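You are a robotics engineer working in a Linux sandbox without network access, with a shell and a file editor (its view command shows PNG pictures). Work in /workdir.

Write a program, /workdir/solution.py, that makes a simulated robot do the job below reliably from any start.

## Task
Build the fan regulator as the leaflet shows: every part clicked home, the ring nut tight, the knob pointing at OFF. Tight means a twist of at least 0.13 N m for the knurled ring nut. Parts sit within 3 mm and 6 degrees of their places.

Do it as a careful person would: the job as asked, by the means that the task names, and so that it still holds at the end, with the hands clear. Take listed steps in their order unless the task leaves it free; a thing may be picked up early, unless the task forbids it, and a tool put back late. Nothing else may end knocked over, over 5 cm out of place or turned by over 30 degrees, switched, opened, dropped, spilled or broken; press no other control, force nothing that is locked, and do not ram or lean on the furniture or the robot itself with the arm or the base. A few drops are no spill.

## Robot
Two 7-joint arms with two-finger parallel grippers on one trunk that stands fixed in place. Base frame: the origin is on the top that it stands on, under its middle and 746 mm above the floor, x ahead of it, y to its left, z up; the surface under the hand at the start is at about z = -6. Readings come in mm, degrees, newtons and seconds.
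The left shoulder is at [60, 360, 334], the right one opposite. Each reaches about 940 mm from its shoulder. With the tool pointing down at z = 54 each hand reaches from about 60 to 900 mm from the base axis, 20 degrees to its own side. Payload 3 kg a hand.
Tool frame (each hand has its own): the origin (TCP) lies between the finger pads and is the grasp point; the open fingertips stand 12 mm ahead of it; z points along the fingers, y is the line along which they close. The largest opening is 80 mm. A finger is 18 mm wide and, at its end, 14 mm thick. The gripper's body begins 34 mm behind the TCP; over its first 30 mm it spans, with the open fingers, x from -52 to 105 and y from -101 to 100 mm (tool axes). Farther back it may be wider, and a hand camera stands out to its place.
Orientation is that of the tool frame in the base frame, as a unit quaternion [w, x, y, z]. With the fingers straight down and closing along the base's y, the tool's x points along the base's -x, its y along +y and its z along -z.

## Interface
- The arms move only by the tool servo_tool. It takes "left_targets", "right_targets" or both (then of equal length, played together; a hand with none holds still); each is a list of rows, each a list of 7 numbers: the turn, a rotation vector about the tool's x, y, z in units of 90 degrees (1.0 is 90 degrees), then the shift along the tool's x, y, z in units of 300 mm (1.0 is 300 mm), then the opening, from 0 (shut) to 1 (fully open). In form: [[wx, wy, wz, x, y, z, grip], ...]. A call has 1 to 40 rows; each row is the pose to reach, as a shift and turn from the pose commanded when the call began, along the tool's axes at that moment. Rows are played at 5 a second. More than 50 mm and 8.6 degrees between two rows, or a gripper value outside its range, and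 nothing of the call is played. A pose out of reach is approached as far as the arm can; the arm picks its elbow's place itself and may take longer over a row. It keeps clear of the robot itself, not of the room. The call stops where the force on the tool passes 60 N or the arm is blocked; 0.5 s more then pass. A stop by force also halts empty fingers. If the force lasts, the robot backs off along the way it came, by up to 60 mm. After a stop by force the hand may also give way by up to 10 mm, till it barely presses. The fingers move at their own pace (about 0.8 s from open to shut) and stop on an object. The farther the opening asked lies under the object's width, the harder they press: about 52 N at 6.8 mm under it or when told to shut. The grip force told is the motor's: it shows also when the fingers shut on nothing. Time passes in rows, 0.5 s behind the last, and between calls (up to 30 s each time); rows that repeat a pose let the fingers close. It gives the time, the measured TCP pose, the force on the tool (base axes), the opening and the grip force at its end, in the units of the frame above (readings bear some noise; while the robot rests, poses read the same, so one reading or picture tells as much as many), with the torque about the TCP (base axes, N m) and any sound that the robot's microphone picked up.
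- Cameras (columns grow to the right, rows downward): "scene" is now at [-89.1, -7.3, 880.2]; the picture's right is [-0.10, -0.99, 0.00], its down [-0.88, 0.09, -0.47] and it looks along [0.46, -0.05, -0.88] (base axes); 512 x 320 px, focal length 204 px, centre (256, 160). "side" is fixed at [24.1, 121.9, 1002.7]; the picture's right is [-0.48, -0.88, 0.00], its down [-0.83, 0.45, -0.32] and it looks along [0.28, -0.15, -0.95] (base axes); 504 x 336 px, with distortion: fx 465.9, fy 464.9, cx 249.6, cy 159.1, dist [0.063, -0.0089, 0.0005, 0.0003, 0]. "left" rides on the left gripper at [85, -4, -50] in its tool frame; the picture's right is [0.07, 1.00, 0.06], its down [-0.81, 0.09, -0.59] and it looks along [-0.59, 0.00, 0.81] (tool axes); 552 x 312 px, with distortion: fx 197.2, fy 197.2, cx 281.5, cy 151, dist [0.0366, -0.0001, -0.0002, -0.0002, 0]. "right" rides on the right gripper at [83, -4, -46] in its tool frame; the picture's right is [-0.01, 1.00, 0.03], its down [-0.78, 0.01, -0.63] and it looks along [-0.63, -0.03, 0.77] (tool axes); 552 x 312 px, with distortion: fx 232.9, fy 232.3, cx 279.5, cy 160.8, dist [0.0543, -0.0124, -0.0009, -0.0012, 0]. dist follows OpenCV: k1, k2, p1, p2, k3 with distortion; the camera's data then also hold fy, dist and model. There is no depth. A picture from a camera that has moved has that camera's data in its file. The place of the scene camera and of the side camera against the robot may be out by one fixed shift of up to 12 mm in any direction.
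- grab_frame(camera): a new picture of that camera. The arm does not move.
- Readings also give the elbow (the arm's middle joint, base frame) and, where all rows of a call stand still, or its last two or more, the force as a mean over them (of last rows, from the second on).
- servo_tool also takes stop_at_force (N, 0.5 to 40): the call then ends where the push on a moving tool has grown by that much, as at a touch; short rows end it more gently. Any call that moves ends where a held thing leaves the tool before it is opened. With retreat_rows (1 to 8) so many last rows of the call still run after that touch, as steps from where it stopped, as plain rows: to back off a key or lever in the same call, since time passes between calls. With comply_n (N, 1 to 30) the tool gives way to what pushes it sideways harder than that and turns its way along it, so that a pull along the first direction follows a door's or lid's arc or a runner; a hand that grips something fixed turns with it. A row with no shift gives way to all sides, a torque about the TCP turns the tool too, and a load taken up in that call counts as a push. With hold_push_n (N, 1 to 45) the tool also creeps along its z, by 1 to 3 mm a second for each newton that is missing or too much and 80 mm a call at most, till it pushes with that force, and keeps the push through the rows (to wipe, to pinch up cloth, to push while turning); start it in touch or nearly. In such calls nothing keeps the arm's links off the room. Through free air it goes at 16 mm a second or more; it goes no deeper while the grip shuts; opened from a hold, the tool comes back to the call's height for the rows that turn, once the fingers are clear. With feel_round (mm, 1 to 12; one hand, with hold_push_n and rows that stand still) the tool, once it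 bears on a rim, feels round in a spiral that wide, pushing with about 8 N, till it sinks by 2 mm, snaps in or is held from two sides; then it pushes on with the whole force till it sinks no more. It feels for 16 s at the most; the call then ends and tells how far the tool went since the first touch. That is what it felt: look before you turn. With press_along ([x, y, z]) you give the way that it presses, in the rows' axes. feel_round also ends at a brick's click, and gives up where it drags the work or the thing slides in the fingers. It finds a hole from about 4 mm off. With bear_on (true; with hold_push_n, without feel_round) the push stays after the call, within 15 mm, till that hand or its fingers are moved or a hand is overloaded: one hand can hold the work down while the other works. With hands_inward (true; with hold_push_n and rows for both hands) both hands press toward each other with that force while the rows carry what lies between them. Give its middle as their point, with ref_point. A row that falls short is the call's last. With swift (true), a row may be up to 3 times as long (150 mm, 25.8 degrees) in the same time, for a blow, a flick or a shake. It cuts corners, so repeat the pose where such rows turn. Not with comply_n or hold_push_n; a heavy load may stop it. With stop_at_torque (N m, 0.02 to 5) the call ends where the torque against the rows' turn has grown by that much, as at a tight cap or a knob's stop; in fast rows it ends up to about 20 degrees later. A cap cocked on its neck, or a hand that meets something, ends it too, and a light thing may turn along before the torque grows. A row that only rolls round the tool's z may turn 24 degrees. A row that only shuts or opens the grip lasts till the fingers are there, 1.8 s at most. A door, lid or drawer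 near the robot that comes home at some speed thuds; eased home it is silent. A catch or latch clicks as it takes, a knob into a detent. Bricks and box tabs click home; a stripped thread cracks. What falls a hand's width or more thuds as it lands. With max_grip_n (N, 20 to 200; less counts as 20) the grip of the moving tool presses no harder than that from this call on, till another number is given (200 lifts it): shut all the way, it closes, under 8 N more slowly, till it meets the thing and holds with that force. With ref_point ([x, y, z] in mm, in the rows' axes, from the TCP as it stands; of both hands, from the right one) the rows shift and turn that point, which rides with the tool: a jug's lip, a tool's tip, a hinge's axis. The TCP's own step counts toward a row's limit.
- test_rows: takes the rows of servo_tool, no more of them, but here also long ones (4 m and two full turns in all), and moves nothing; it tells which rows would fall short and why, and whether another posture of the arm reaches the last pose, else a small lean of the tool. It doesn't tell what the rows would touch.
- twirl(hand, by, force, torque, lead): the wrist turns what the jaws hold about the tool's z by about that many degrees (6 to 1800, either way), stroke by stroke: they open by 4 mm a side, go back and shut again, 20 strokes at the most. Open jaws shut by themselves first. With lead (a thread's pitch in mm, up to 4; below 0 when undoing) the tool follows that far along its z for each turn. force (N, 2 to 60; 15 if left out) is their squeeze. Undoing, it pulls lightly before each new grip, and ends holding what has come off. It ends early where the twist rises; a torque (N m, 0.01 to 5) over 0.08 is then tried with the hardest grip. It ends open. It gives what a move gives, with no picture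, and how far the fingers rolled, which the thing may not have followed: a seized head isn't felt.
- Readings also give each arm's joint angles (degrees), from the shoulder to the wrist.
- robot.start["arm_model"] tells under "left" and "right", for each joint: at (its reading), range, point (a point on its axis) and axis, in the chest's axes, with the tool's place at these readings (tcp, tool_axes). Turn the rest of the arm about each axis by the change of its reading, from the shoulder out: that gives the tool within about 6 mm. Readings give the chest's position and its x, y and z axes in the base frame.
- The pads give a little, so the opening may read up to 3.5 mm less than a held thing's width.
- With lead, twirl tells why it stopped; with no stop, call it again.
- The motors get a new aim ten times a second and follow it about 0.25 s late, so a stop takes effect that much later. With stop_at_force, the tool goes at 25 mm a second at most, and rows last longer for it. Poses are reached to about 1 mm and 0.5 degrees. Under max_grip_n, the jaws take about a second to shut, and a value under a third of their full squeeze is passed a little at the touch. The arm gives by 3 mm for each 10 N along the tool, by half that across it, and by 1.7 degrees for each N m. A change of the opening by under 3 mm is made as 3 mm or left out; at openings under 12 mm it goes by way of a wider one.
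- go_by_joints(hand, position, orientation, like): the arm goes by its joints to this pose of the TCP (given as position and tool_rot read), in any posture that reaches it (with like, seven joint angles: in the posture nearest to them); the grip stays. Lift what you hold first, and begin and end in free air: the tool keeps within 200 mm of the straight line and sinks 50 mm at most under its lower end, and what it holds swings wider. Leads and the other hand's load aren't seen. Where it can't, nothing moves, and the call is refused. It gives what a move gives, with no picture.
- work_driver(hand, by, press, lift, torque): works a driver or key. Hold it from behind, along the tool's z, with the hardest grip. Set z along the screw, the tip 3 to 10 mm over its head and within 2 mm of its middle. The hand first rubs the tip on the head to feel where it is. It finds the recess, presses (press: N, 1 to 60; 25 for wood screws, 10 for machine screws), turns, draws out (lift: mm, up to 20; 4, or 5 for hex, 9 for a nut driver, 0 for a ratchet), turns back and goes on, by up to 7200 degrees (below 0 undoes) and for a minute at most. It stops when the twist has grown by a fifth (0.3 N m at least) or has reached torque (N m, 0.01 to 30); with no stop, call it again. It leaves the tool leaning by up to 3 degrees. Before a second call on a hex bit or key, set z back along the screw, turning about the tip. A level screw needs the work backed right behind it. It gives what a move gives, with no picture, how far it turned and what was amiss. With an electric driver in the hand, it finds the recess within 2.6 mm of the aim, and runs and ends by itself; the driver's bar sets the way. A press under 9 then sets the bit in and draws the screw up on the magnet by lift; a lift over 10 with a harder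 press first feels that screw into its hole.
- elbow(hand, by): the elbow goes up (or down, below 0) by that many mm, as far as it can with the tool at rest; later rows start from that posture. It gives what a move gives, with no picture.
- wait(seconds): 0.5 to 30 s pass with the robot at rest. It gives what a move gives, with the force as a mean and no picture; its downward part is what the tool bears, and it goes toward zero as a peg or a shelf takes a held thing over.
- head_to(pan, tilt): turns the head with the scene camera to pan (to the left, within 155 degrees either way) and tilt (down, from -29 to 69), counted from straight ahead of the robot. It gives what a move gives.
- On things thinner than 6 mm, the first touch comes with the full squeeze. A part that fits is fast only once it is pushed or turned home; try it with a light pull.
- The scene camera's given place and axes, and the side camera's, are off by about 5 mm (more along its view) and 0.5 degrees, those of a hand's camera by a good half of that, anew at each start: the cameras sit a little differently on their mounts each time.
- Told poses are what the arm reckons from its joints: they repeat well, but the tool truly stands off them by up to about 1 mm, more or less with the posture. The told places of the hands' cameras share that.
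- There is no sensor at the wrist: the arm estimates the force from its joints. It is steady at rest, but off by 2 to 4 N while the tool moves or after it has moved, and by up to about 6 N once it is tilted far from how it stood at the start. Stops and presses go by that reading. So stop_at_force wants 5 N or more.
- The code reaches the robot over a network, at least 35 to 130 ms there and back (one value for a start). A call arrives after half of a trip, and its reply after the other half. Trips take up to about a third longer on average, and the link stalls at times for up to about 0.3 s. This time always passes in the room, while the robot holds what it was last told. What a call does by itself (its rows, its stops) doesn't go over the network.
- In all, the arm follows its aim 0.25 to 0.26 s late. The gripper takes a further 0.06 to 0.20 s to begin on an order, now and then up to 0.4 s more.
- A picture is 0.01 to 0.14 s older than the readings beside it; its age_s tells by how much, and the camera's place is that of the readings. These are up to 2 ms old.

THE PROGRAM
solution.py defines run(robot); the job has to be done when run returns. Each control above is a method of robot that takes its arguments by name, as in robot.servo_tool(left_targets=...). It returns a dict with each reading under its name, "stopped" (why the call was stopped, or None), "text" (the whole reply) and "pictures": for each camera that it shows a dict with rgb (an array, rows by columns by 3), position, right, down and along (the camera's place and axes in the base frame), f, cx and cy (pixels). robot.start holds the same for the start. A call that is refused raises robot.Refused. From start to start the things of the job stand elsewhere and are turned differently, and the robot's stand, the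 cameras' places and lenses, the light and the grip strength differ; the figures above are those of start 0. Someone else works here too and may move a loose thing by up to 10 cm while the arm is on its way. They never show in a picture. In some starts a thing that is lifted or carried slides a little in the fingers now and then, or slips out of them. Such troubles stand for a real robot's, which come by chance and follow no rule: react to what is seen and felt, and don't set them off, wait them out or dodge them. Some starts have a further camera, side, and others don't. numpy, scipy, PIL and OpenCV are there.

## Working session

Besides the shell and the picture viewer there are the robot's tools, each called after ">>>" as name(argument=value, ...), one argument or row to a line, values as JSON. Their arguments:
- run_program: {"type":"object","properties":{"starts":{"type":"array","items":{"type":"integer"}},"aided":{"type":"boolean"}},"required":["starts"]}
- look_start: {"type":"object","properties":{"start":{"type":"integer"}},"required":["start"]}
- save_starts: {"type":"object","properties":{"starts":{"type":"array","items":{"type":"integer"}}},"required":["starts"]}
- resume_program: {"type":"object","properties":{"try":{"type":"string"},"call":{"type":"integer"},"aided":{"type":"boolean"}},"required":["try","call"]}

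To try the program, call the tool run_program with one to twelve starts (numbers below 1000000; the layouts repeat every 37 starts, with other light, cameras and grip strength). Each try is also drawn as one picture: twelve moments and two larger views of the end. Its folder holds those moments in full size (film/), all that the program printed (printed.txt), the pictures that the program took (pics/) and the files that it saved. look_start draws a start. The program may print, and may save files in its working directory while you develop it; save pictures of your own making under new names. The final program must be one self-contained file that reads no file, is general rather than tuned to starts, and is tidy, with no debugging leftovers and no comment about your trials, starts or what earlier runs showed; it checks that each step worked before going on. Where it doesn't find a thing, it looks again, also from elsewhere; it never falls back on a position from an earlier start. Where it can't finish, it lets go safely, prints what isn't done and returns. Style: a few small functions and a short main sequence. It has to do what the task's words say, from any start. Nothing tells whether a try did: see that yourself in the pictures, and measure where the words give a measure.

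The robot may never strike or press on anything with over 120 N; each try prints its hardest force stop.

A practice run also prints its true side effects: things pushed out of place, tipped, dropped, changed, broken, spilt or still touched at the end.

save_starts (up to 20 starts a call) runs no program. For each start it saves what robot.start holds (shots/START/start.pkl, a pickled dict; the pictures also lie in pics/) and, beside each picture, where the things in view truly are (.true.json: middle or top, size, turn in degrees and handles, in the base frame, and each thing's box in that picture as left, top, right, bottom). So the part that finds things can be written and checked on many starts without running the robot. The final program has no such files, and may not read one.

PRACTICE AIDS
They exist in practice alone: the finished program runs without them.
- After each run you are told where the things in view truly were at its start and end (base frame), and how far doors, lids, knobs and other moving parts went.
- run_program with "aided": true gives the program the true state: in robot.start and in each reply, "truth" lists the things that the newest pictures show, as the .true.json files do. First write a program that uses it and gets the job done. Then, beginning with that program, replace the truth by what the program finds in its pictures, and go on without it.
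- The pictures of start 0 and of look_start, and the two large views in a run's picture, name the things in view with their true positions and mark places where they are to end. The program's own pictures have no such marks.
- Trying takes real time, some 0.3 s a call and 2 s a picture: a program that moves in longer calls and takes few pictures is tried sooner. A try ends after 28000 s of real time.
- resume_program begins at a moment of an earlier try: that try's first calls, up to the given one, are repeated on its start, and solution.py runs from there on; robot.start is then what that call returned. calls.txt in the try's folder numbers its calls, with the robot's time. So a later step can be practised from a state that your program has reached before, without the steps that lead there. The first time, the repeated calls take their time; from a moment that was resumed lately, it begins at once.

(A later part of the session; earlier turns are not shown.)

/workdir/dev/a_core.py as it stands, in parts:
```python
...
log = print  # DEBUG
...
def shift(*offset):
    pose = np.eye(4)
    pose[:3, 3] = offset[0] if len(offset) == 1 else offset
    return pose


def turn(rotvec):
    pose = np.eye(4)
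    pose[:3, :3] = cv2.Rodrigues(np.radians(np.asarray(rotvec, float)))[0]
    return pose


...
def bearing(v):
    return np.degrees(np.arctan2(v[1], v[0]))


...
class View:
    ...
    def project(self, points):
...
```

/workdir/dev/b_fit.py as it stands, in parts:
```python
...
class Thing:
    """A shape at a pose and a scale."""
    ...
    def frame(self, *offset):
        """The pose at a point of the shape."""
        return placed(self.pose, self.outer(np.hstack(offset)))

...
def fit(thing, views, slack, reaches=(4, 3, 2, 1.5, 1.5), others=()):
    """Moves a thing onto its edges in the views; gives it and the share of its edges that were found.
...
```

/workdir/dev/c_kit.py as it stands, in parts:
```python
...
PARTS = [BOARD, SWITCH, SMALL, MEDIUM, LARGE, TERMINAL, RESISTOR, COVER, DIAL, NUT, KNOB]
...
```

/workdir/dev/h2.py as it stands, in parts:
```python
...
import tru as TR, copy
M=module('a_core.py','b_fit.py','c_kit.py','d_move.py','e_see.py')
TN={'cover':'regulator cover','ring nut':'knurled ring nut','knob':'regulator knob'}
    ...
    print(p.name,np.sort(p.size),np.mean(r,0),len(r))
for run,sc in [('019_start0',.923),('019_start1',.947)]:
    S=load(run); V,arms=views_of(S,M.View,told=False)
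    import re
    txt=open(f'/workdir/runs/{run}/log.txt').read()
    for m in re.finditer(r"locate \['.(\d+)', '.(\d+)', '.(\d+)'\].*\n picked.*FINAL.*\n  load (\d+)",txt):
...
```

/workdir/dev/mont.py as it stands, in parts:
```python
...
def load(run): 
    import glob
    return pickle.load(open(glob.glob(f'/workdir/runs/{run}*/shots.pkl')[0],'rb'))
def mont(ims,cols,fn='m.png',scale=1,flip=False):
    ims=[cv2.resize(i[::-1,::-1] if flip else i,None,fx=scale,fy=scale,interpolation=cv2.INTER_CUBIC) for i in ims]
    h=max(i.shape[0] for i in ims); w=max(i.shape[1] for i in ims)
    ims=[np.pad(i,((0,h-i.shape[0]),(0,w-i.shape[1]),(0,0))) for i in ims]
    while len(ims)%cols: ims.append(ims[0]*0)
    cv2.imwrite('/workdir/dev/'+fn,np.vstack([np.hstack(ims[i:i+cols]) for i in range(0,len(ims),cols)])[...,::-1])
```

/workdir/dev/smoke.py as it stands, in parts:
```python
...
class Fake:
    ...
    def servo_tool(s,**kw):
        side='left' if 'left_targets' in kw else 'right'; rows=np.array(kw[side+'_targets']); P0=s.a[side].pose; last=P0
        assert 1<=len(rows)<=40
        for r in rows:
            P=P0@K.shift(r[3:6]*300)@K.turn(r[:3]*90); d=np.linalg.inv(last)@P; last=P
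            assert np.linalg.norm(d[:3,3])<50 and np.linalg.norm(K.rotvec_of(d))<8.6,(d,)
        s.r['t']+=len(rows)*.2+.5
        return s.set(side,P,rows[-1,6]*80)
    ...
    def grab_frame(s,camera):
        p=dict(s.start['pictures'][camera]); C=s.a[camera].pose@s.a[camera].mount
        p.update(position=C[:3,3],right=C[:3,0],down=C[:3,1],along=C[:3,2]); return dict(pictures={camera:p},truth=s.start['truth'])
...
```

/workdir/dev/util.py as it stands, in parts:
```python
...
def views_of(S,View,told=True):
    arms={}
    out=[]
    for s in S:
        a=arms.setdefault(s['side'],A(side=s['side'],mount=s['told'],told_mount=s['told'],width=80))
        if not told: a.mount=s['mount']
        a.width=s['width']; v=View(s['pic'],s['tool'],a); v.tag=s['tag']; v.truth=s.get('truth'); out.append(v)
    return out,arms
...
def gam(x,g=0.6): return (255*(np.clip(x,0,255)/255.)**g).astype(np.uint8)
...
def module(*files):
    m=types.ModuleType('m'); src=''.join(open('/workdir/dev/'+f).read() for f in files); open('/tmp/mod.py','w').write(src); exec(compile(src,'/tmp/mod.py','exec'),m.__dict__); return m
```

```bash
cd /workdir/dev && export OMP_NUM_THREADS=1 && cat > h3.py <<'E'
from util import *
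import re
M=module('a_core.py','b_fit.py','c_kit.py','d_move.py','e_see.py')
for run,N in [('019_start0',(351.92,-6.95,4.76,-84.3,.923)),('019_start1',(358.03,-89.56,9.1,-83,.947))]:
    S=load(run); V,arms=views_of(S,M.View,told=False)
    txt=open(f'/workdir/runs/{run}/log.txt').read()
    nest=M.Thing(M.NEST,M.shift(N[:3])@M.turn(N[3]*M.Z),N[4])
    for m in re.finditer(r"(load|SEATED [a-z ]*) (\d+)",txt):
        i=int(m.group(2)); v=V[i]; k=[p.name for p in M.PARTS].index(v.tag)
        if k>4: break
        seated=[M.Thing(p.shape,nest.frame(p.seat),nest.scale) for p in M.PARTS[:k+(m.group(1)!='load')]]
        out=[]
        for host,others in [(nest,seated)]+([(seated[0],seated[1:])] if seated else []):
            for sl in ([2,2,0,0,0,1],[2,2,2,0,0,1]):
                f,q=M.fit(host,[v],sl,(4,3,2,1.5,1.5),others); out.append('%s q%.2f'%((f.position-host.position).round(1),q))
        print(i,v.tag[:6],m.group(1)[:4],'yaw %4.0f'%M.bearing(-v.tool[:3,0]),*out)
E
python h3.py | sed 's/  */ /g; s/\[ /[/g'
```

```text
23 circui load yaw 96 [0.2 0. 0. ] q0.27 [0.2 0.1 -0.5] q0.28
24 circui load yaw 96 [0.1 -0.2 0. ] q0.32 [0.1 -0.2 -0.1] q0.32
26 circui SEAT yaw 95 [0.3 0.1 0. ] q0.55 [0.3 0.1 -0.1] q0.55 [0.7 0. 0. ] q0.82 [0.7 0.3 -0.4] q0.84
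36 rotary load yaw 96 [-0.1 0.1 0. ] q0.43 [-0.2 0.1 -0.7] q0.45 [0.3 -1.1 0. ] q0.62 [0.3 -0.6 -1. ] q0.70
37 rotary load yaw 96 [0.2 0. 0. ] q0.55 [0.2 0. -0. ] q0.55 [0.7 -0. 0. ] q0.59 [0.7 0.1 -0.2] q0.59
39 rotary SEAT yaw 96 [0.2 0.2 0. ] q0.54 [0.2 0.2 -0.2] q0.55 [0.9 -0.1 0. ] q0.79 [0.9 0.1 -0.4] q0.82
52 small load yaw 95 [0.2 0.2 0. ] q0.56 [0.2 0.2 -0. ] q0.55 [0.9 -0.1 0. ] q0.81 [0.9 0. -0.3] q0.82
53 small load yaw 96 [0.7 -0.5 0. ] q0.55 [0.6 -0.3 -0.4] q0.55 [1.2 -1. 0. ] q0.68 [1.2 -0.5 -0.6] q0.72
55 small SEAT yaw 96 [0.2 -0.1 0. ] q0.60 [0.3 -0.1 0.1] q0.60 [0.9 -0.9 0. ] q0.83 [0.9 -0.7 -0.2] q0.83
65 medium load yaw 96 [0.2 -0.1 0. ] q0.56 [0.2 -0.2 0.1] q0.56 [0.8 -0.8 0. ] q0.85 [0.8 -0.7 -0.2] q0.86
66 medium load yaw 96 [0.3 0.2 0. ] q0.67 [0.3 0.2 0. ] q0.67 [1. -0.4 0. ] q0.72 [0.7 -1. 1.8] q0.62
68 medium SEAT yaw 96 [0.3 -0.8 0. ] q0.55 [0.3 -0.8 0.1] q0.56 [0.9 -1. 0. ] q0.84 [0.9 -1. -0.1] q0.85
75 large load yaw 96 [0.3 -0.8 0. ] q0.53 [0.4 -1.1 0.5] q0.54 [0.9 -1.1 0. ] q0.80 [0.9 -1. -0.2] q0.80
76 large load yaw 96 [0.5 -1. 0. ] q0.56 [0.5 -1. 0. ] q0.56 [1.1 -1.2 0. ] q0.77 [1. 0. -0.1] q0.53
78 large SEAT yaw 96 [0.5 -0.9 0. ] q0.56 [0.5 -0.9 -0.1] q0.56 [1.3 -1.7 0. ] q0.78 [1.2 -1.6 -0.5] q0.80
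23 circui load yaw 97 [-0.3 0.2 0. ] q0.28 [-0.3 0.3 -0.4] q0.28
24 circui load yaw 97 [-0.2 -0.1 0. ] q0.34 [-0.2 -0.1 0.1] q0.34
26 circui SEAT yaw 97 [0. 0. 0.] q0.59 [0. -0. 0.1] q0.59 [0.6 0.2 0. ] q0.88 [0.6 0.3 -0.2] q0.89
36 rotary load yaw 97 [-0.3 0.3 0. ] q0.53 [-0.3 0.3 -0. ] q0.53 [0.4 0.5 0. ] q0.72 [0.3 0.5 -0.1] q0.72
37 rotary load yaw 97 [-0. 0. 0.] q0.58 [-0. 0. -0.1] q0.59 [0.6 0.2 0. ] q0.64 [0.6 0.3 -0.1] q0.64
39 rotary SEAT yaw 97 [0.1 0.2 0. ] q0.60 [0. 0.1 0.3] q0.61 [0.9 -0.6 0. ] q0.89 [0.9 -0.6 0.1] q0.89
49 small load yaw 97 [-0.2 -0.1 0. ] q0.59 [-0.2 -0.1 -0.2] q0.59 [0.7 -1. 0. ] q0.85 [0.6 -0.6 -0.8] q0.87
50 small load yaw 97 [-0.3 0.1 0. ] q0.58 [-0.3 0. 0.1] q0.58 [0.6 -0.8 0. ] q0.78 [0.6 -0.7 -0.2] q0.78
52 small SEAT yaw 98 [0.3 0.2 0. ] q0.63 [0.3 0.2 0.1] q0.63 [1.1 -0.2 0. ] q0.87 [1. -0.1 -0.3] q0.88
59 medium load yaw 97 [0.3 -0.2 0. ] q0.64 [0.3 -0.2 0.1] q0.64 [0.8 -0.4 0. ] q0.89 [0.8 -0.4 -0.2] q0.90
60 medium load yaw 97 [0.1 0.2 0. ] q0.59 [0.1 0.1 0.2] q0.61 [0.7 -0.1 0. ] q0.79 [0.7 -0.1 0. ] q0.78
62 medium SEAT yaw 98 [0.3 0.1 0. ] q0.61 [0.3 0. 0.1] q0.61 [1. -0.4 0. ] q0.86 [1. -0.4 -0.2] q0.87
69 large load yaw 97 [0.4 -0. 0. ] q0.59 [0.4 0.1 -0.4] q0.61 [1.1 -0.6 0. ] q0.75 [1.1 -0.2 -1. ] q0.80
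70 large load yaw 98 [0.4 0.1 0. ] q0.54 [0.4 0.1 0. ] q0.54 [1.2 -0.5 0. ] q0.79 [1.2 -0.5 -0. ] q0.77
72 large SEAT yaw 97 [0.9 -0.3 0. ] q0.66 [0.9 -0.3 -0. ] q0.66 [1.6 -1. 0. ] q0.77 [1.6 -0.7 -0.7] q0.78
```

```bash
cd /workdir && grep -n -i twirl runs/019_start1/calls.txt runs/019_start0/calls.txt | cut -c1-200; grep twirl runs/019_start[01]/spy.txt | sed 's/  */ /g' | cut -c1-330; cat > solution.py <<'E'
import numpy as np
def run(robot):
    def nut():
        r=robot.grab_frame(camera='left')
        return [(t['name'][:9],t['centre'],t['yaw']) for t in r['truth'] if 'nut' in t['name'] or 'cover' in t['name']]
    print(nut())
    for tq in (0.13,0.2,0.2,0.25,0.3,0.35,0.4,0.5,0.6,0.8):
        r=robot.twirl(hand='left',by=90,force=30,torque=tq,lead=1.5)
        print(tq,r.get('fingers rolled'),r['stopped'],r.get('heard'),r['left_position'][2],nut())
E
```

```text
runs/019_start1/calls.txt:759:759 1245.1 s twirl
runs/019_start1/calls.txt:761:761 1305.1 s twirl
runs/019_start1/calls.txt:763:763 1325.9 s twirl
runs/019_start0/calls.txt:1007:1007 1525.7 s twirl
runs/019_start0/calls.txt:1009:1009 1587.7 s twirl
runs/019_start0/calls.txt:1011:1011 1624.0 s twirl
runs/019_start0/spy.txt:1007 t1526 twirl l {'by': 1080, 'force': 30, 'torque': 0.2, 'lead': 1.5} [347.4, -11.7, 63.7] [0.5, -0.6, -1.4] [0.03, 0.01, 0.14] 32.0 0.1 [-4, 32, 50, 138, -53, 31, -143] {'fingers rolled': 1080.0, 'strokes': 7}
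runs/019_start0/spy.txt:1009 t1588 twirl l {'by': 1080, 'force': 30, 'torque': 0.2, 'lead': 1.5} [347.6, -12.0, 59.5] [0.3, 0.0, -0.4] [-0.1, -0.01, 0.1] 30.9 0.0 [-11, 37, 56, 137, -61, 35, -189] {'fingers rolled': 950.0, 'strokes': 6}
runs/019_start0/spy.txt:1011 t1624 twirl l {'by': 1080, 'force': 30, 'torque': 0.2, 'lead': 1.5} [347.8, -12.1, 58.7] [-0.4, -1.1, -0.8] [0.04, -0.16, 0.15] 30.2 0.0 [-5, 33, 50, 138, -54, 31, -148] the twist at the wrist rose to the torque asked for {'fingers rolled': 326.0, 'strokes': 4}
runs/019_start1/spy.txt:759 t1245 twirl l {'by': 1080, 'force': 30, 'torque': 0.2, 'lead': 1.5} [358.0, -89.2, 66.5] [-0.7, -1.7, 1.6] [0.01, -0.1, -0.07] 31.9 0.0 [7, 38, 46, 126, -48, 36, -149] {'fingers rolled': 1080.0, 'strokes': 7}
runs/019_start1/spy.txt:761 t1305 twirl l {'by': 1080, 'force': 30, 'torque': 0.2, 'lead': 1.5} [358.2, -89.6, 63.8] [-0.6, -0.7, 0.5] [0.08, -0.05, 0.0] 31.5 0.0 [-1, 45, 55, 124, -58, 43, -194] {'fingers rolled': 950.0, 'strokes': 6}
runs/019_start1/spy.txt:763 t1326 twirl l {'by': 1080, 'force': 30, 'torque': 0.2, 'lead': 1.5} [358.8, -89.4, 63.5] [-1.4, -1.0, 1.3] [-0.04, -0.17, 0.06] 31.7 0.0 [24, 30, 30, 127, -31, 30, -49] the twist at the wrist rose to the torque asked for {'fingers rolled': 12.0, 'strokes': 2}
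```

>>> resume_program(
  try="019_start1",
  call=763,
  aided=true,
)

```text
start 1: the program ran to its end; ended at 1475 s after 21 calls; force stops 0; side effects: the hand isn't clear of fr switch; picture: runs/020_start1/film.png
truly, at the start (base frame, mm): dial plate middle [440.0, -347.0, 22.0], turned -172.0 degrees; circuit board middle [367.0, 117.0, 23.0], turned -84.0 degrees; rotary switch middle [184.0, 208.0, 21.0], turned -165.0 degrees; large capacitor middle [230.0, 46.0, 15.0], turned -132.0 degrees; medium capacitor middle [364.0, 19.0, 14.0], turned -154.0 degrees; small capacitor middle [406.0, -34.0, 13.0], turned 18.0 degrees; ceramic resistor middle [243.0, -81.0, 13.0], turned -38.0 degrees; terminal block middle [246.0, -211.0, 14.0], turned -170.0 degrees; regulator cover middle [471.0, -205.0, 25.0], turned 74.0 degrees; knurled ring nut middle [301.0, -372.0, 12.0], turned 68.0 degrees; regulator knob middle [302.0, -244.0, 17.0], turned -66.0 degrees; fan regulator leaflet middle [612.0, -84.0, 130.0], turned -84.0 degrees; regulator base middle [358.0, -90.0, 18.0], turned -83.0 degrees; regulator kit board middle [348.0, -91.0, 9.0], turned -83.0 degrees
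truly, at the end (base frame, mm): dial plate middle [359.0, -90.0, 48.0], turned -83.0 degrees; circuit board middle [359.0, -90.0, 23.0], turned -83.0 degrees; rotary switch middle [359.0, -90.0, 46.0], turned 97.0 degrees; large capacitor middle [358.0, -64.0, 32.0], turned -147.0 degrees; medium capacitor middle [354.0, -41.0, 31.0], turned -138.0 degrees; small capacitor middle [362.0, -111.0, 30.0], turned 36.0 degrees; ceramic resistor middle [363.0, -125.0, 30.0], turned -83.0 degrees; terminal block middle [364.0, -137.0, 30.0], turned 96.0 degrees; regulator cover middle [359.0, -90.0, 33.0], turned -83.0 degrees; knurled ring nut middle [359.0, -90.0, 54.0], turned -56.0 degrees; regulator knob middle [303.0, -244.0, 17.0], turned -66.0 degrees; regulator base middle [359.0, -90.0, 18.0], turned -83.0 degrees; regulator kit board middle [349.0, -91.0, 9.0], turned -83.0 degrees; fan regulator leaflet middle [612.0, -84.0, 130.0], turned -84.0 degrees
[('regulator', [358.0, -90.0, 33.0], -83.0), ('knurled r', [358.0, -90.0, 54.0], -56.0)]
0.13 1.0 the twist at the wrist rose to the torque asked for None 63.6 [('regulator', [359.0, -90.0, 33.0], -83.0), ('knurled r', [359.0, -90.0, 54.0], -56.0)]
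0.2 1.0 the twist at the wrist rose to the torque asked for None 63.6 [('regulator', [358.0, -90.0, 33.0], -82.0), ('knurled r', [358.0, -90.0, 54.0], -55.0)]
0.2 3.0 the twist at the wrist rose to the torque asked for None 63.6 [('regulator', [359.0, -90.0, 33.0], -82.0), ('knurled r', [359.0, -90.0, 54.0], -53.0)]
0.25 23.0 the twist at the wrist rose to the torque asked for None 63.5 [('regulator', [358.0, -90.0, 33.0], -82.0), ('knurled r', [358.0, -90.0, 54.0], -55.0)]
0.3 2.0 the twist at the wrist rose to the torque asked for None 63.4 [('regulator', [359.0, -90.0, 33.0], -82.0), ('knurled r', [359.0, -90.0, 54.0], -55.0)]
0.35 37.0 the twist at the wrist rose to the torque asked for None 63.5 [('regulator', [359.0, -90.0, 33.0], -83.0), ('knurled r', [359.0, -90.0, 54.0], -56.0)]
0.4 43.0 the twist at the wrist rose to the torque asked for None 63.9 [('regulator', [359.0, -90.0, 33.0], -83.0), ('knurled r', [359.0, -90.0, 54.0], -56.0)]
0.5 90.0 None None 63.7 [('regulator', [359.0, -90.0, 33.0], -83.0), ('knurled r', [359.0, -90.0, 54.0], -56.0)]
0.6 90.0 None None 63.8 [('regulator', [359.0, -90.0, 33.0], -83.0), ('knurled r', [359.0, -90.0, 54.0], -56.0)]
0.8 90.0 None None 63.8 [('regulator', [359.0, -90.0, 33.0], -83.0), ('knurled r', [359.0, -90.0, 54.0], -56.0)]
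```

```bash
cd /workdir && cat > solution.py <<'E'
import numpy as np
def run(robot):
    def nut():
        r=robot.grab_frame(camera='left')
        return [int(t['yaw']) for t in r['truth'] if 'nut' in t['name'] or 'cover' in t['name']]
    def roll(a,n):
        out=[]
        for k in range(n):
            r=robot.servo_tool(left_targets=[[0,0,a/90,0,0,0,0]])
            out.append('%.2f%s'%(r['left_moment'][2],r.get('heard') or ''))
            if k%5==4: out.append(str(nut()))
        print(a,*out,r['left_width'],r['left_grip_force'])
    r=robot.servo_tool(left_targets=[[0]*7],max_grip_n=200); print(r['left_width'],r['left_grip_force'],r['left_moment'],nut())
    roll(-2,25); roll(-5,10); roll(5,10); roll(2,45)
    r=robot.servo_tool(left_targets=[[0]*6+[0.5]]); print(nut())
E
```

```text
(no output)
```

>>> resume_program(
  try="019_start1",
  call=763,
  aided=true,
)

```text
start 1: the program ran to its end; ended at 1403 s after 112 calls; force stops 0; side effects: the hand isn't clear of fr switch; picture: runs/021_start1/film.png
truly, at the start (base frame, mm): dial plate middle [440.0, -347.0, 22.0], turned -172.0 degrees; circuit board middle [367.0, 117.0, 23.0], turned -84.0 degrees; rotary switch middle [184.0, 208.0, 21.0], turned -165.0 degrees; large capacitor middle [230.0, 46.0, 15.0], turned -132.0 degrees; medium capacitor middle [364.0, 19.0, 14.0], turned -154.0 degrees; small capacitor middle [406.0, -34.0, 13.0], turned 18.0 degrees; ceramic resistor middle [243.0, -81.0, 13.0], turned -38.0 degrees; terminal block middle [246.0, -211.0, 14.0], turned -170.0 degrees; regulator cover middle [471.0, -205.0, 25.0], turned 74.0 degrees; knurled ring nut middle [301.0, -372.0, 12.0], turned 68.0 degrees; regulator knob middle [302.0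, -244.0, 17.0], turned -66.0 degrees; fan regulator leaflet middle [612.0, -84.0, 130.0], turned -84.0 degrees; regulator base middle [358.0, -90.0, 18.0], turned -83.0 degrees; regulator kit board middle [348.0, -91.0, 9.0], turned -83.0 degrees
truly, at the end (base frame, mm): dial plate middle [359.0, -89.0, 48.0], turned -83.0 degrees; rotary switch middle [359.0, -90.0, 46.0], turned 97.0 degrees; regulator cover middle [359.0, -90.0, 33.0], turned -83.0 degrees; knurled ring nut middle [359.0, -90.0, 54.0], turned -56.0 degrees; regulator knob middle [303.0, -244.0, 17.0], turned -66.0 degrees; regulator base middle [359.0, -90.0, 18.0], turned -83.0 degrees; regulator kit board middle [349.0, -91.0, 9.0], turned -83.0 degrees; fan regulator leaflet middle [612.0, -84.0, 130.0], turned -84.0 degrees
19.4 57.0 [-0.05, -0.18, 0.1] [-83, -56]
-2 -0.05 -0.09 -0.04 -0.02 -0.06 [-82, -47] -0.04 -0.05 -0.04 -0.03 -0.04 [-82, -37] -0.03 -0.02 -0.05 -0.03 0.02 [-82, -27] -0.01 -0.03 -0.09 -0.03 -0.04 [-82, -17] 0.00 0.03 0.01 0.08 0.02 [-82, -7] 19.3 56.9
-5 0.02 0.01 -0.06 -0.04 0.01 [-82, 18] 0.03 0.01 0.07 0.10 0.09 [-82, 43] 19.3 57.7
5 0.12 0.05 0.06 0.02 0.10 [-82, 18] 0.07 0.04 0.00 0.07 0.02 [-82, -7] 19.3 56.8
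2 -0.01 0.02 0.00 -0.02 0.03 [-82, -17] 0.00 -0.03 -0.08 -0.13 -0.10 [-82, -27] -0.06 -0.07 0.01 0.09 0.10 [-82, -37] 0.09 0.08 0.07 0.13 0.17 [-83, -47] 0.19 0.16 0.15 0.14 0.36 [-83, -57] 0.76 0.83 0.74 0.77 0.74 [-83, -57] 0.71 0.66 0.56 0.54 0.50 [-83, -57] 0.49 0.46 0.40 0.29 0.26 [-83, -57] 0.20 0.15 0.07 0.08 0.16 [-83, -57] 19.3 57.0
[-83, -56]
```

```bash
cd /workdir/dev && cat > v3.py <<'E'
from util import *
import sys
M=module('a_core.py','b_fit.py')
TN={'cover':'regulator cover','ring nut':'knurled ring nut','knob':'regulator knob'}
ims=[]; half=int(sys.argv[1]); sc=float(sys.argv[2]); cols=int(sys.argv[3])
for a in sys.argv[4:]:
    run,ids,*name=a.split(':'); S=load(run); V,arms=views_of(S,M.View,told=False)
    for i in map(int,ids.split(',')):
        v=V[i]; nm=name[0] if name else TN.get(v.tag,v.tag); t=[t for w in V[:i+1] for t in w.truth if t['name']==nm][-1]
        c=np.round(v.project(np.array(t['centre'],float)))-half
        im=gam(cv2.warpAffine(v.rgb,np.array([[sc,0,-c[0]*sc],[0,sc,-c[1]*sc]]),(int(2*half*sc),)*2,flags=cv2.INTER_CUBIC),0.7)[::-1,::-1].copy()
        cv2.putText(im,str(i),(3,14),0,0.5,(255,255,0)); ims.append(im)
mont(ims,cols)
E
python v3.py 35 3.5 6 019_start0:82,83,84,89,79,80 019_start1:76,77,78,82,73,74 "019_start0:33,34,35,126,133,155:rotary switch"
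```

```text
(no output)
```

View /workdir/dev/m.png

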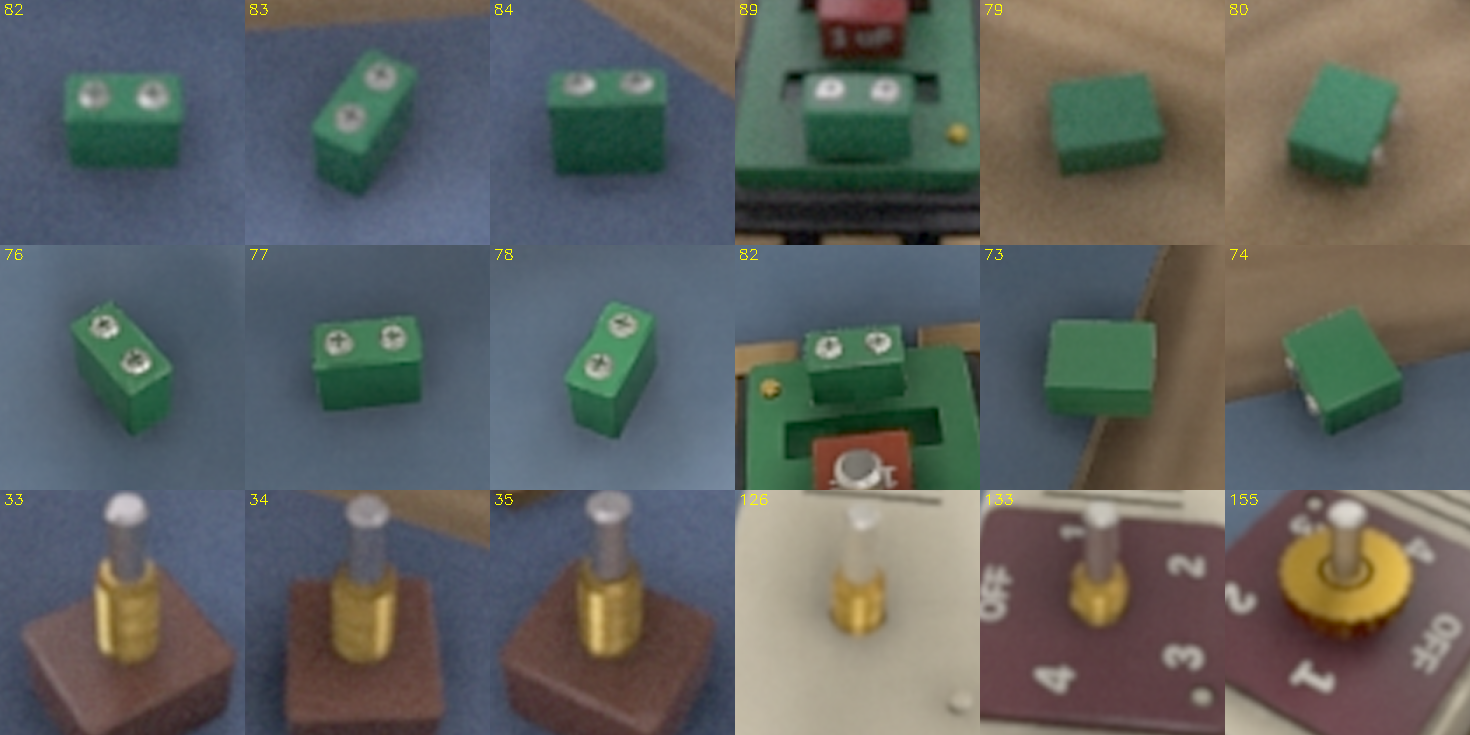

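```bash
cd /workdir && awk '$1>=788' runs/019_start1/spy.txt | sed 's/  */ /g; s/\[ /[/g' | cut -c1-170; cat > solution.py <<'E'
import numpy as np
def run(robot):
    def knob():
        r=robot.grab_frame(camera='left')
        return [(t['centre'],t['yaw']) for t in r['truth'] if 'knob' in t['name'] or 'cover' in t['name']]
    def go(a,dz,n=1,**k):
        r=robot.servo_tool(left_targets=[[0,0,a/90*i/n,0,0,dz/300*i/n,0] for i in range(1,n+1)],**k)
        print(a,dz,r['left_position'][2],r['left_contact_force'][2],r['left_moment'][2],r.get('heard') or '')
        return r
    go(-24,0,4)
    for ang in (24,16,10,7,4):
        print('ANGLE',ang,knob())
        r=go(0,20,8,stop_at_force=6); heard=r.get('heard')
        while not heard and r['left_contact_force'][2]<38:
            r=go(0,4,2); heard=r.get('heard')
        go(0,-0.3*r['left_contact_force'][2],4)
        if heard: break
        go(0,-15,4); go({24:8,16:6,10:3,7:3,4:0}[ang],0,2)
    print(knob())
    for k in range(6): go(2,0)
    print(knob())
E
```

```text
788 t1363 servo_tool l {'left_targets': 1, 'stop_at_force': 8} [360.2, -89.9, 98.0] [-0.8, -1.1, -0.3] [-0.06, -0.24, -0.07] 26.8 57.0 [55, 21, 1, 129, 2, 30, -120] 
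789 t1364 servo_tool l {'left_targets': 1} [360.3, -90.1, 97.9] [-0.6, -0.4, -0.8] [-0.13, -0.22, -0.08] 26.8 56.8 [55, 22, 1, 128, 2, 31, -120] 
790 t1365 servo_tool l {'left_targets': 1} [359.2, -90.7, 97.6] [-1.2, 0.0, -0.4] [-0.21, -0.23, -0.06] 26.8 57.3 [55, 22, 1, 128, 2, 31, -120] 
791 t1366 servo_tool l {'left_targets': 1} [359.3, -89.7, 97.8] [-1.0, -0.6, 0.2] [-0.08, -0.21, -0.03] 26.8 56.3 [55, 21, 1, 129, 2, 31, -120] 
793 t1367 servo_tool l {'left_targets': 1, 'stop_at_force': 8} [359.5, -90.1, 92.0] [-0.5, 0.0, 1.5] [-0.14, -0.13, 0.03] 26.8 57.0 [55, 22, 1, 129, 2, 30, -120] 
794 t1369 servo_tool l {'left_targets': 11, 'stop_at_force': 6} [359.4, -90.4, 75.7] [-0.7, 1.0, 2.4] [-0.04, -0.08, 0.0] 26.8 56.9 [57, 25, 0, 128, 3, 28, -120] stopped 
796 t1370 servo_tool l {'left_targets': 2} [359.5, -90.5, 75.5] [-1.5, 2.0, 6.0] [-0.03, -0.09, 0.0] 26.8 56.8 [57, 25, 0, 128, 3, 28, -120] 
797 t1371 servo_tool l {'left_targets': 2} [359.6, -90.5, 75.3] [-3.3, 2.7, 12.8] [-0.04, -0.11, 0.03] 26.8 57.0 [56, 25, 0, 128, 3, 28, -121] 
798 t1372 servo_tool l {'left_targets': 2} [359.7, -90.8, 75.0] [-4.4, 4.4, 17.3] [-0.03, -0.07, 0.03] 26.8 57.3 [56, 25, 0, 128, 3, 28, -121] 
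799 t1373 servo_tool l {'left_targets': 2} [359.8, -90.8, 74.0] [-5.3, 6.2, 21.8] [-0.01, -0.05, 0.02] 26.8 57.0 [56, 25, 0, 128, 3, 28, -121] {'heard': 'snap'}
800 t1375 servo_tool l {'left_targets': 3} [359.8, -90.9, 74.1] [-1.9, 1.3, 8.5] [-0.1, -0.12, 0.01] 26.8 56.9 [56, 25, 0, 128, 3, 28, -120] 
801 t1375 servo_tool l {'left_targets': 1} [359.8, -90.9, 74.1] [-1.3, 0.3, 6.2] [-0.11, -0.14, 0.02] 26.8 57.1 [56, 25, 0, 128, 3, 28, -120] 
802 t1377 servo_tool l {'left_targets': 1} [359.7, -90.9, 74.0] [-0.4, 0.5, 1.7] [-0.04, -0.07, 0.01] 35.8 0.0 [56, 25, 0, 128, 3, 28, -120] 
803 t1378 servo_tool l {'left_targets': 2} [359.6, -89.9, 91.9] [-1.2, 0.0, -0.2] [0.0, -0.15, -0.08] 35.8 0.1 [56, 22, 0, 128, 3, 30, -121] 
804 t1379 servo_tool l {'left_targets': 1} [359.5, -90.1, 91.8] [-1.4, 0.0, -0.3] [0.0, -0.16, -0.07] 79.6 0.0 [56, 22, 0, 128, 3, 30, -121] 
807 t1385 servo_tool l {'left_targets': 24} [454.2, 300.5, 596.0] [0.1, -2.4, -0.9] [0.22, 0.02, -0.08] 79.6 0.1 [32, -26, -16, 104, -6, 100, -10] 
808 t1386 servo_tool l {'left_targets': 5} [375.3, 359.9, 658.6] [-0.5, -1.4, -0.7] [0.08, -0.08, -0.01] 79.6 0.1 [25, -34, -13, 100, -8, 112, 10] 
```

>>> resume_program(
  try="019_start1",
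  call=793,
  aided=true,
)

```text
start 1: the program ran to its end; ended at 1380 s after 15 calls; force stops 0; side effects: fr knob is still touched; picture: runs/022_start1/film.png
truly, at the start (base frame, mm): dial plate middle [440.0, -347.0, 22.0], turned -172.0 degrees; circuit board middle [367.0, 117.0, 23.0], turned -84.0 degrees; rotary switch middle [184.0, 208.0, 21.0], turned -165.0 degrees; large capacitor middle [230.0, 46.0, 15.0], turned -132.0 degrees; medium capacitor middle [364.0, 19.0, 14.0], turned -154.0 degrees; small capacitor middle [406.0, -34.0, 13.0], turned 18.0 degrees; ceramic resistor middle [243.0, -81.0, 13.0], turned -38.0 degrees; terminal block middle [246.0, -211.0, 14.0], turned -170.0 degrees; regulator cover middle [471.0, -205.0, 25.0], turned 74.0 degrees; knurled ring nut middle [301.0, -372.0, 12.0], turned 68.0 degrees; regulator knob middle [302.0, -244.0, 17.0], turned -66.0 degrees; fan regulator leaflet middle [612.0, -84.0, 130.0], turned -84.0 degrees; regulator base middle [358.0, -90.0, 18.0], turned -83.0 degrees; regulator kit board middle [348.0, -91.0, 9.0], turned -83.0 degrees
truly, at the end (base frame, mm): dial plate middle [360.0, -90.0, 48.0], turned -82.0 degrees; rotary switch middle [359.0, -90.0, 47.0], turned 97.0 degrees; regulator cover middle [359.0, -90.0, 33.0], turned -83.0 degrees; knurled ring nut middle [359.0, -90.0, 54.0], turned -56.0 degrees; regulator knob middle [360.0, -90.0, 67.0], turned -72.0 degrees; regulator base middle [359.0, -90.0, 18.0], turned -83.0 degrees; regulator kit board middle [349.0, -91.0, 9.0], turned -83.0 degrees; fan regulator leaflet middle [612.0, -84.0, 130.0], turned -84.0 degrees
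-24 0 92.1 0.1 0.06 
ANGLE 24 [([358.0, -90.0, 33.0], -83.0), ([360.0, -89.0, 85.0], -60.0)]
0 20 75.7 2.6 -0.1 
0 4 75.3 10.6 -0.11 
0 4 75.0 17.3 -0.1 
0 4 74.0 27.8 -0.1 snap
0 -8.34 74.1 8.4 -0.07 
[([359.0, -90.0, 33.0], -83.0), ([359.0, -90.0, 67.0], -60.0)]
2 0 74.1 5.2 -0.02 
2 0 74.2 5.6 0.01 
2 0 74.1 7.0 0.01 
2 0 74.1 5.6 -0.02 
2 0 74.1 6.2 -0.04 
2 0 74.2 6.1 0.03 
[([359.0, -90.0, 33.0], -83.0), ([360.0, -90.0, 67.0], -72.0)]
```

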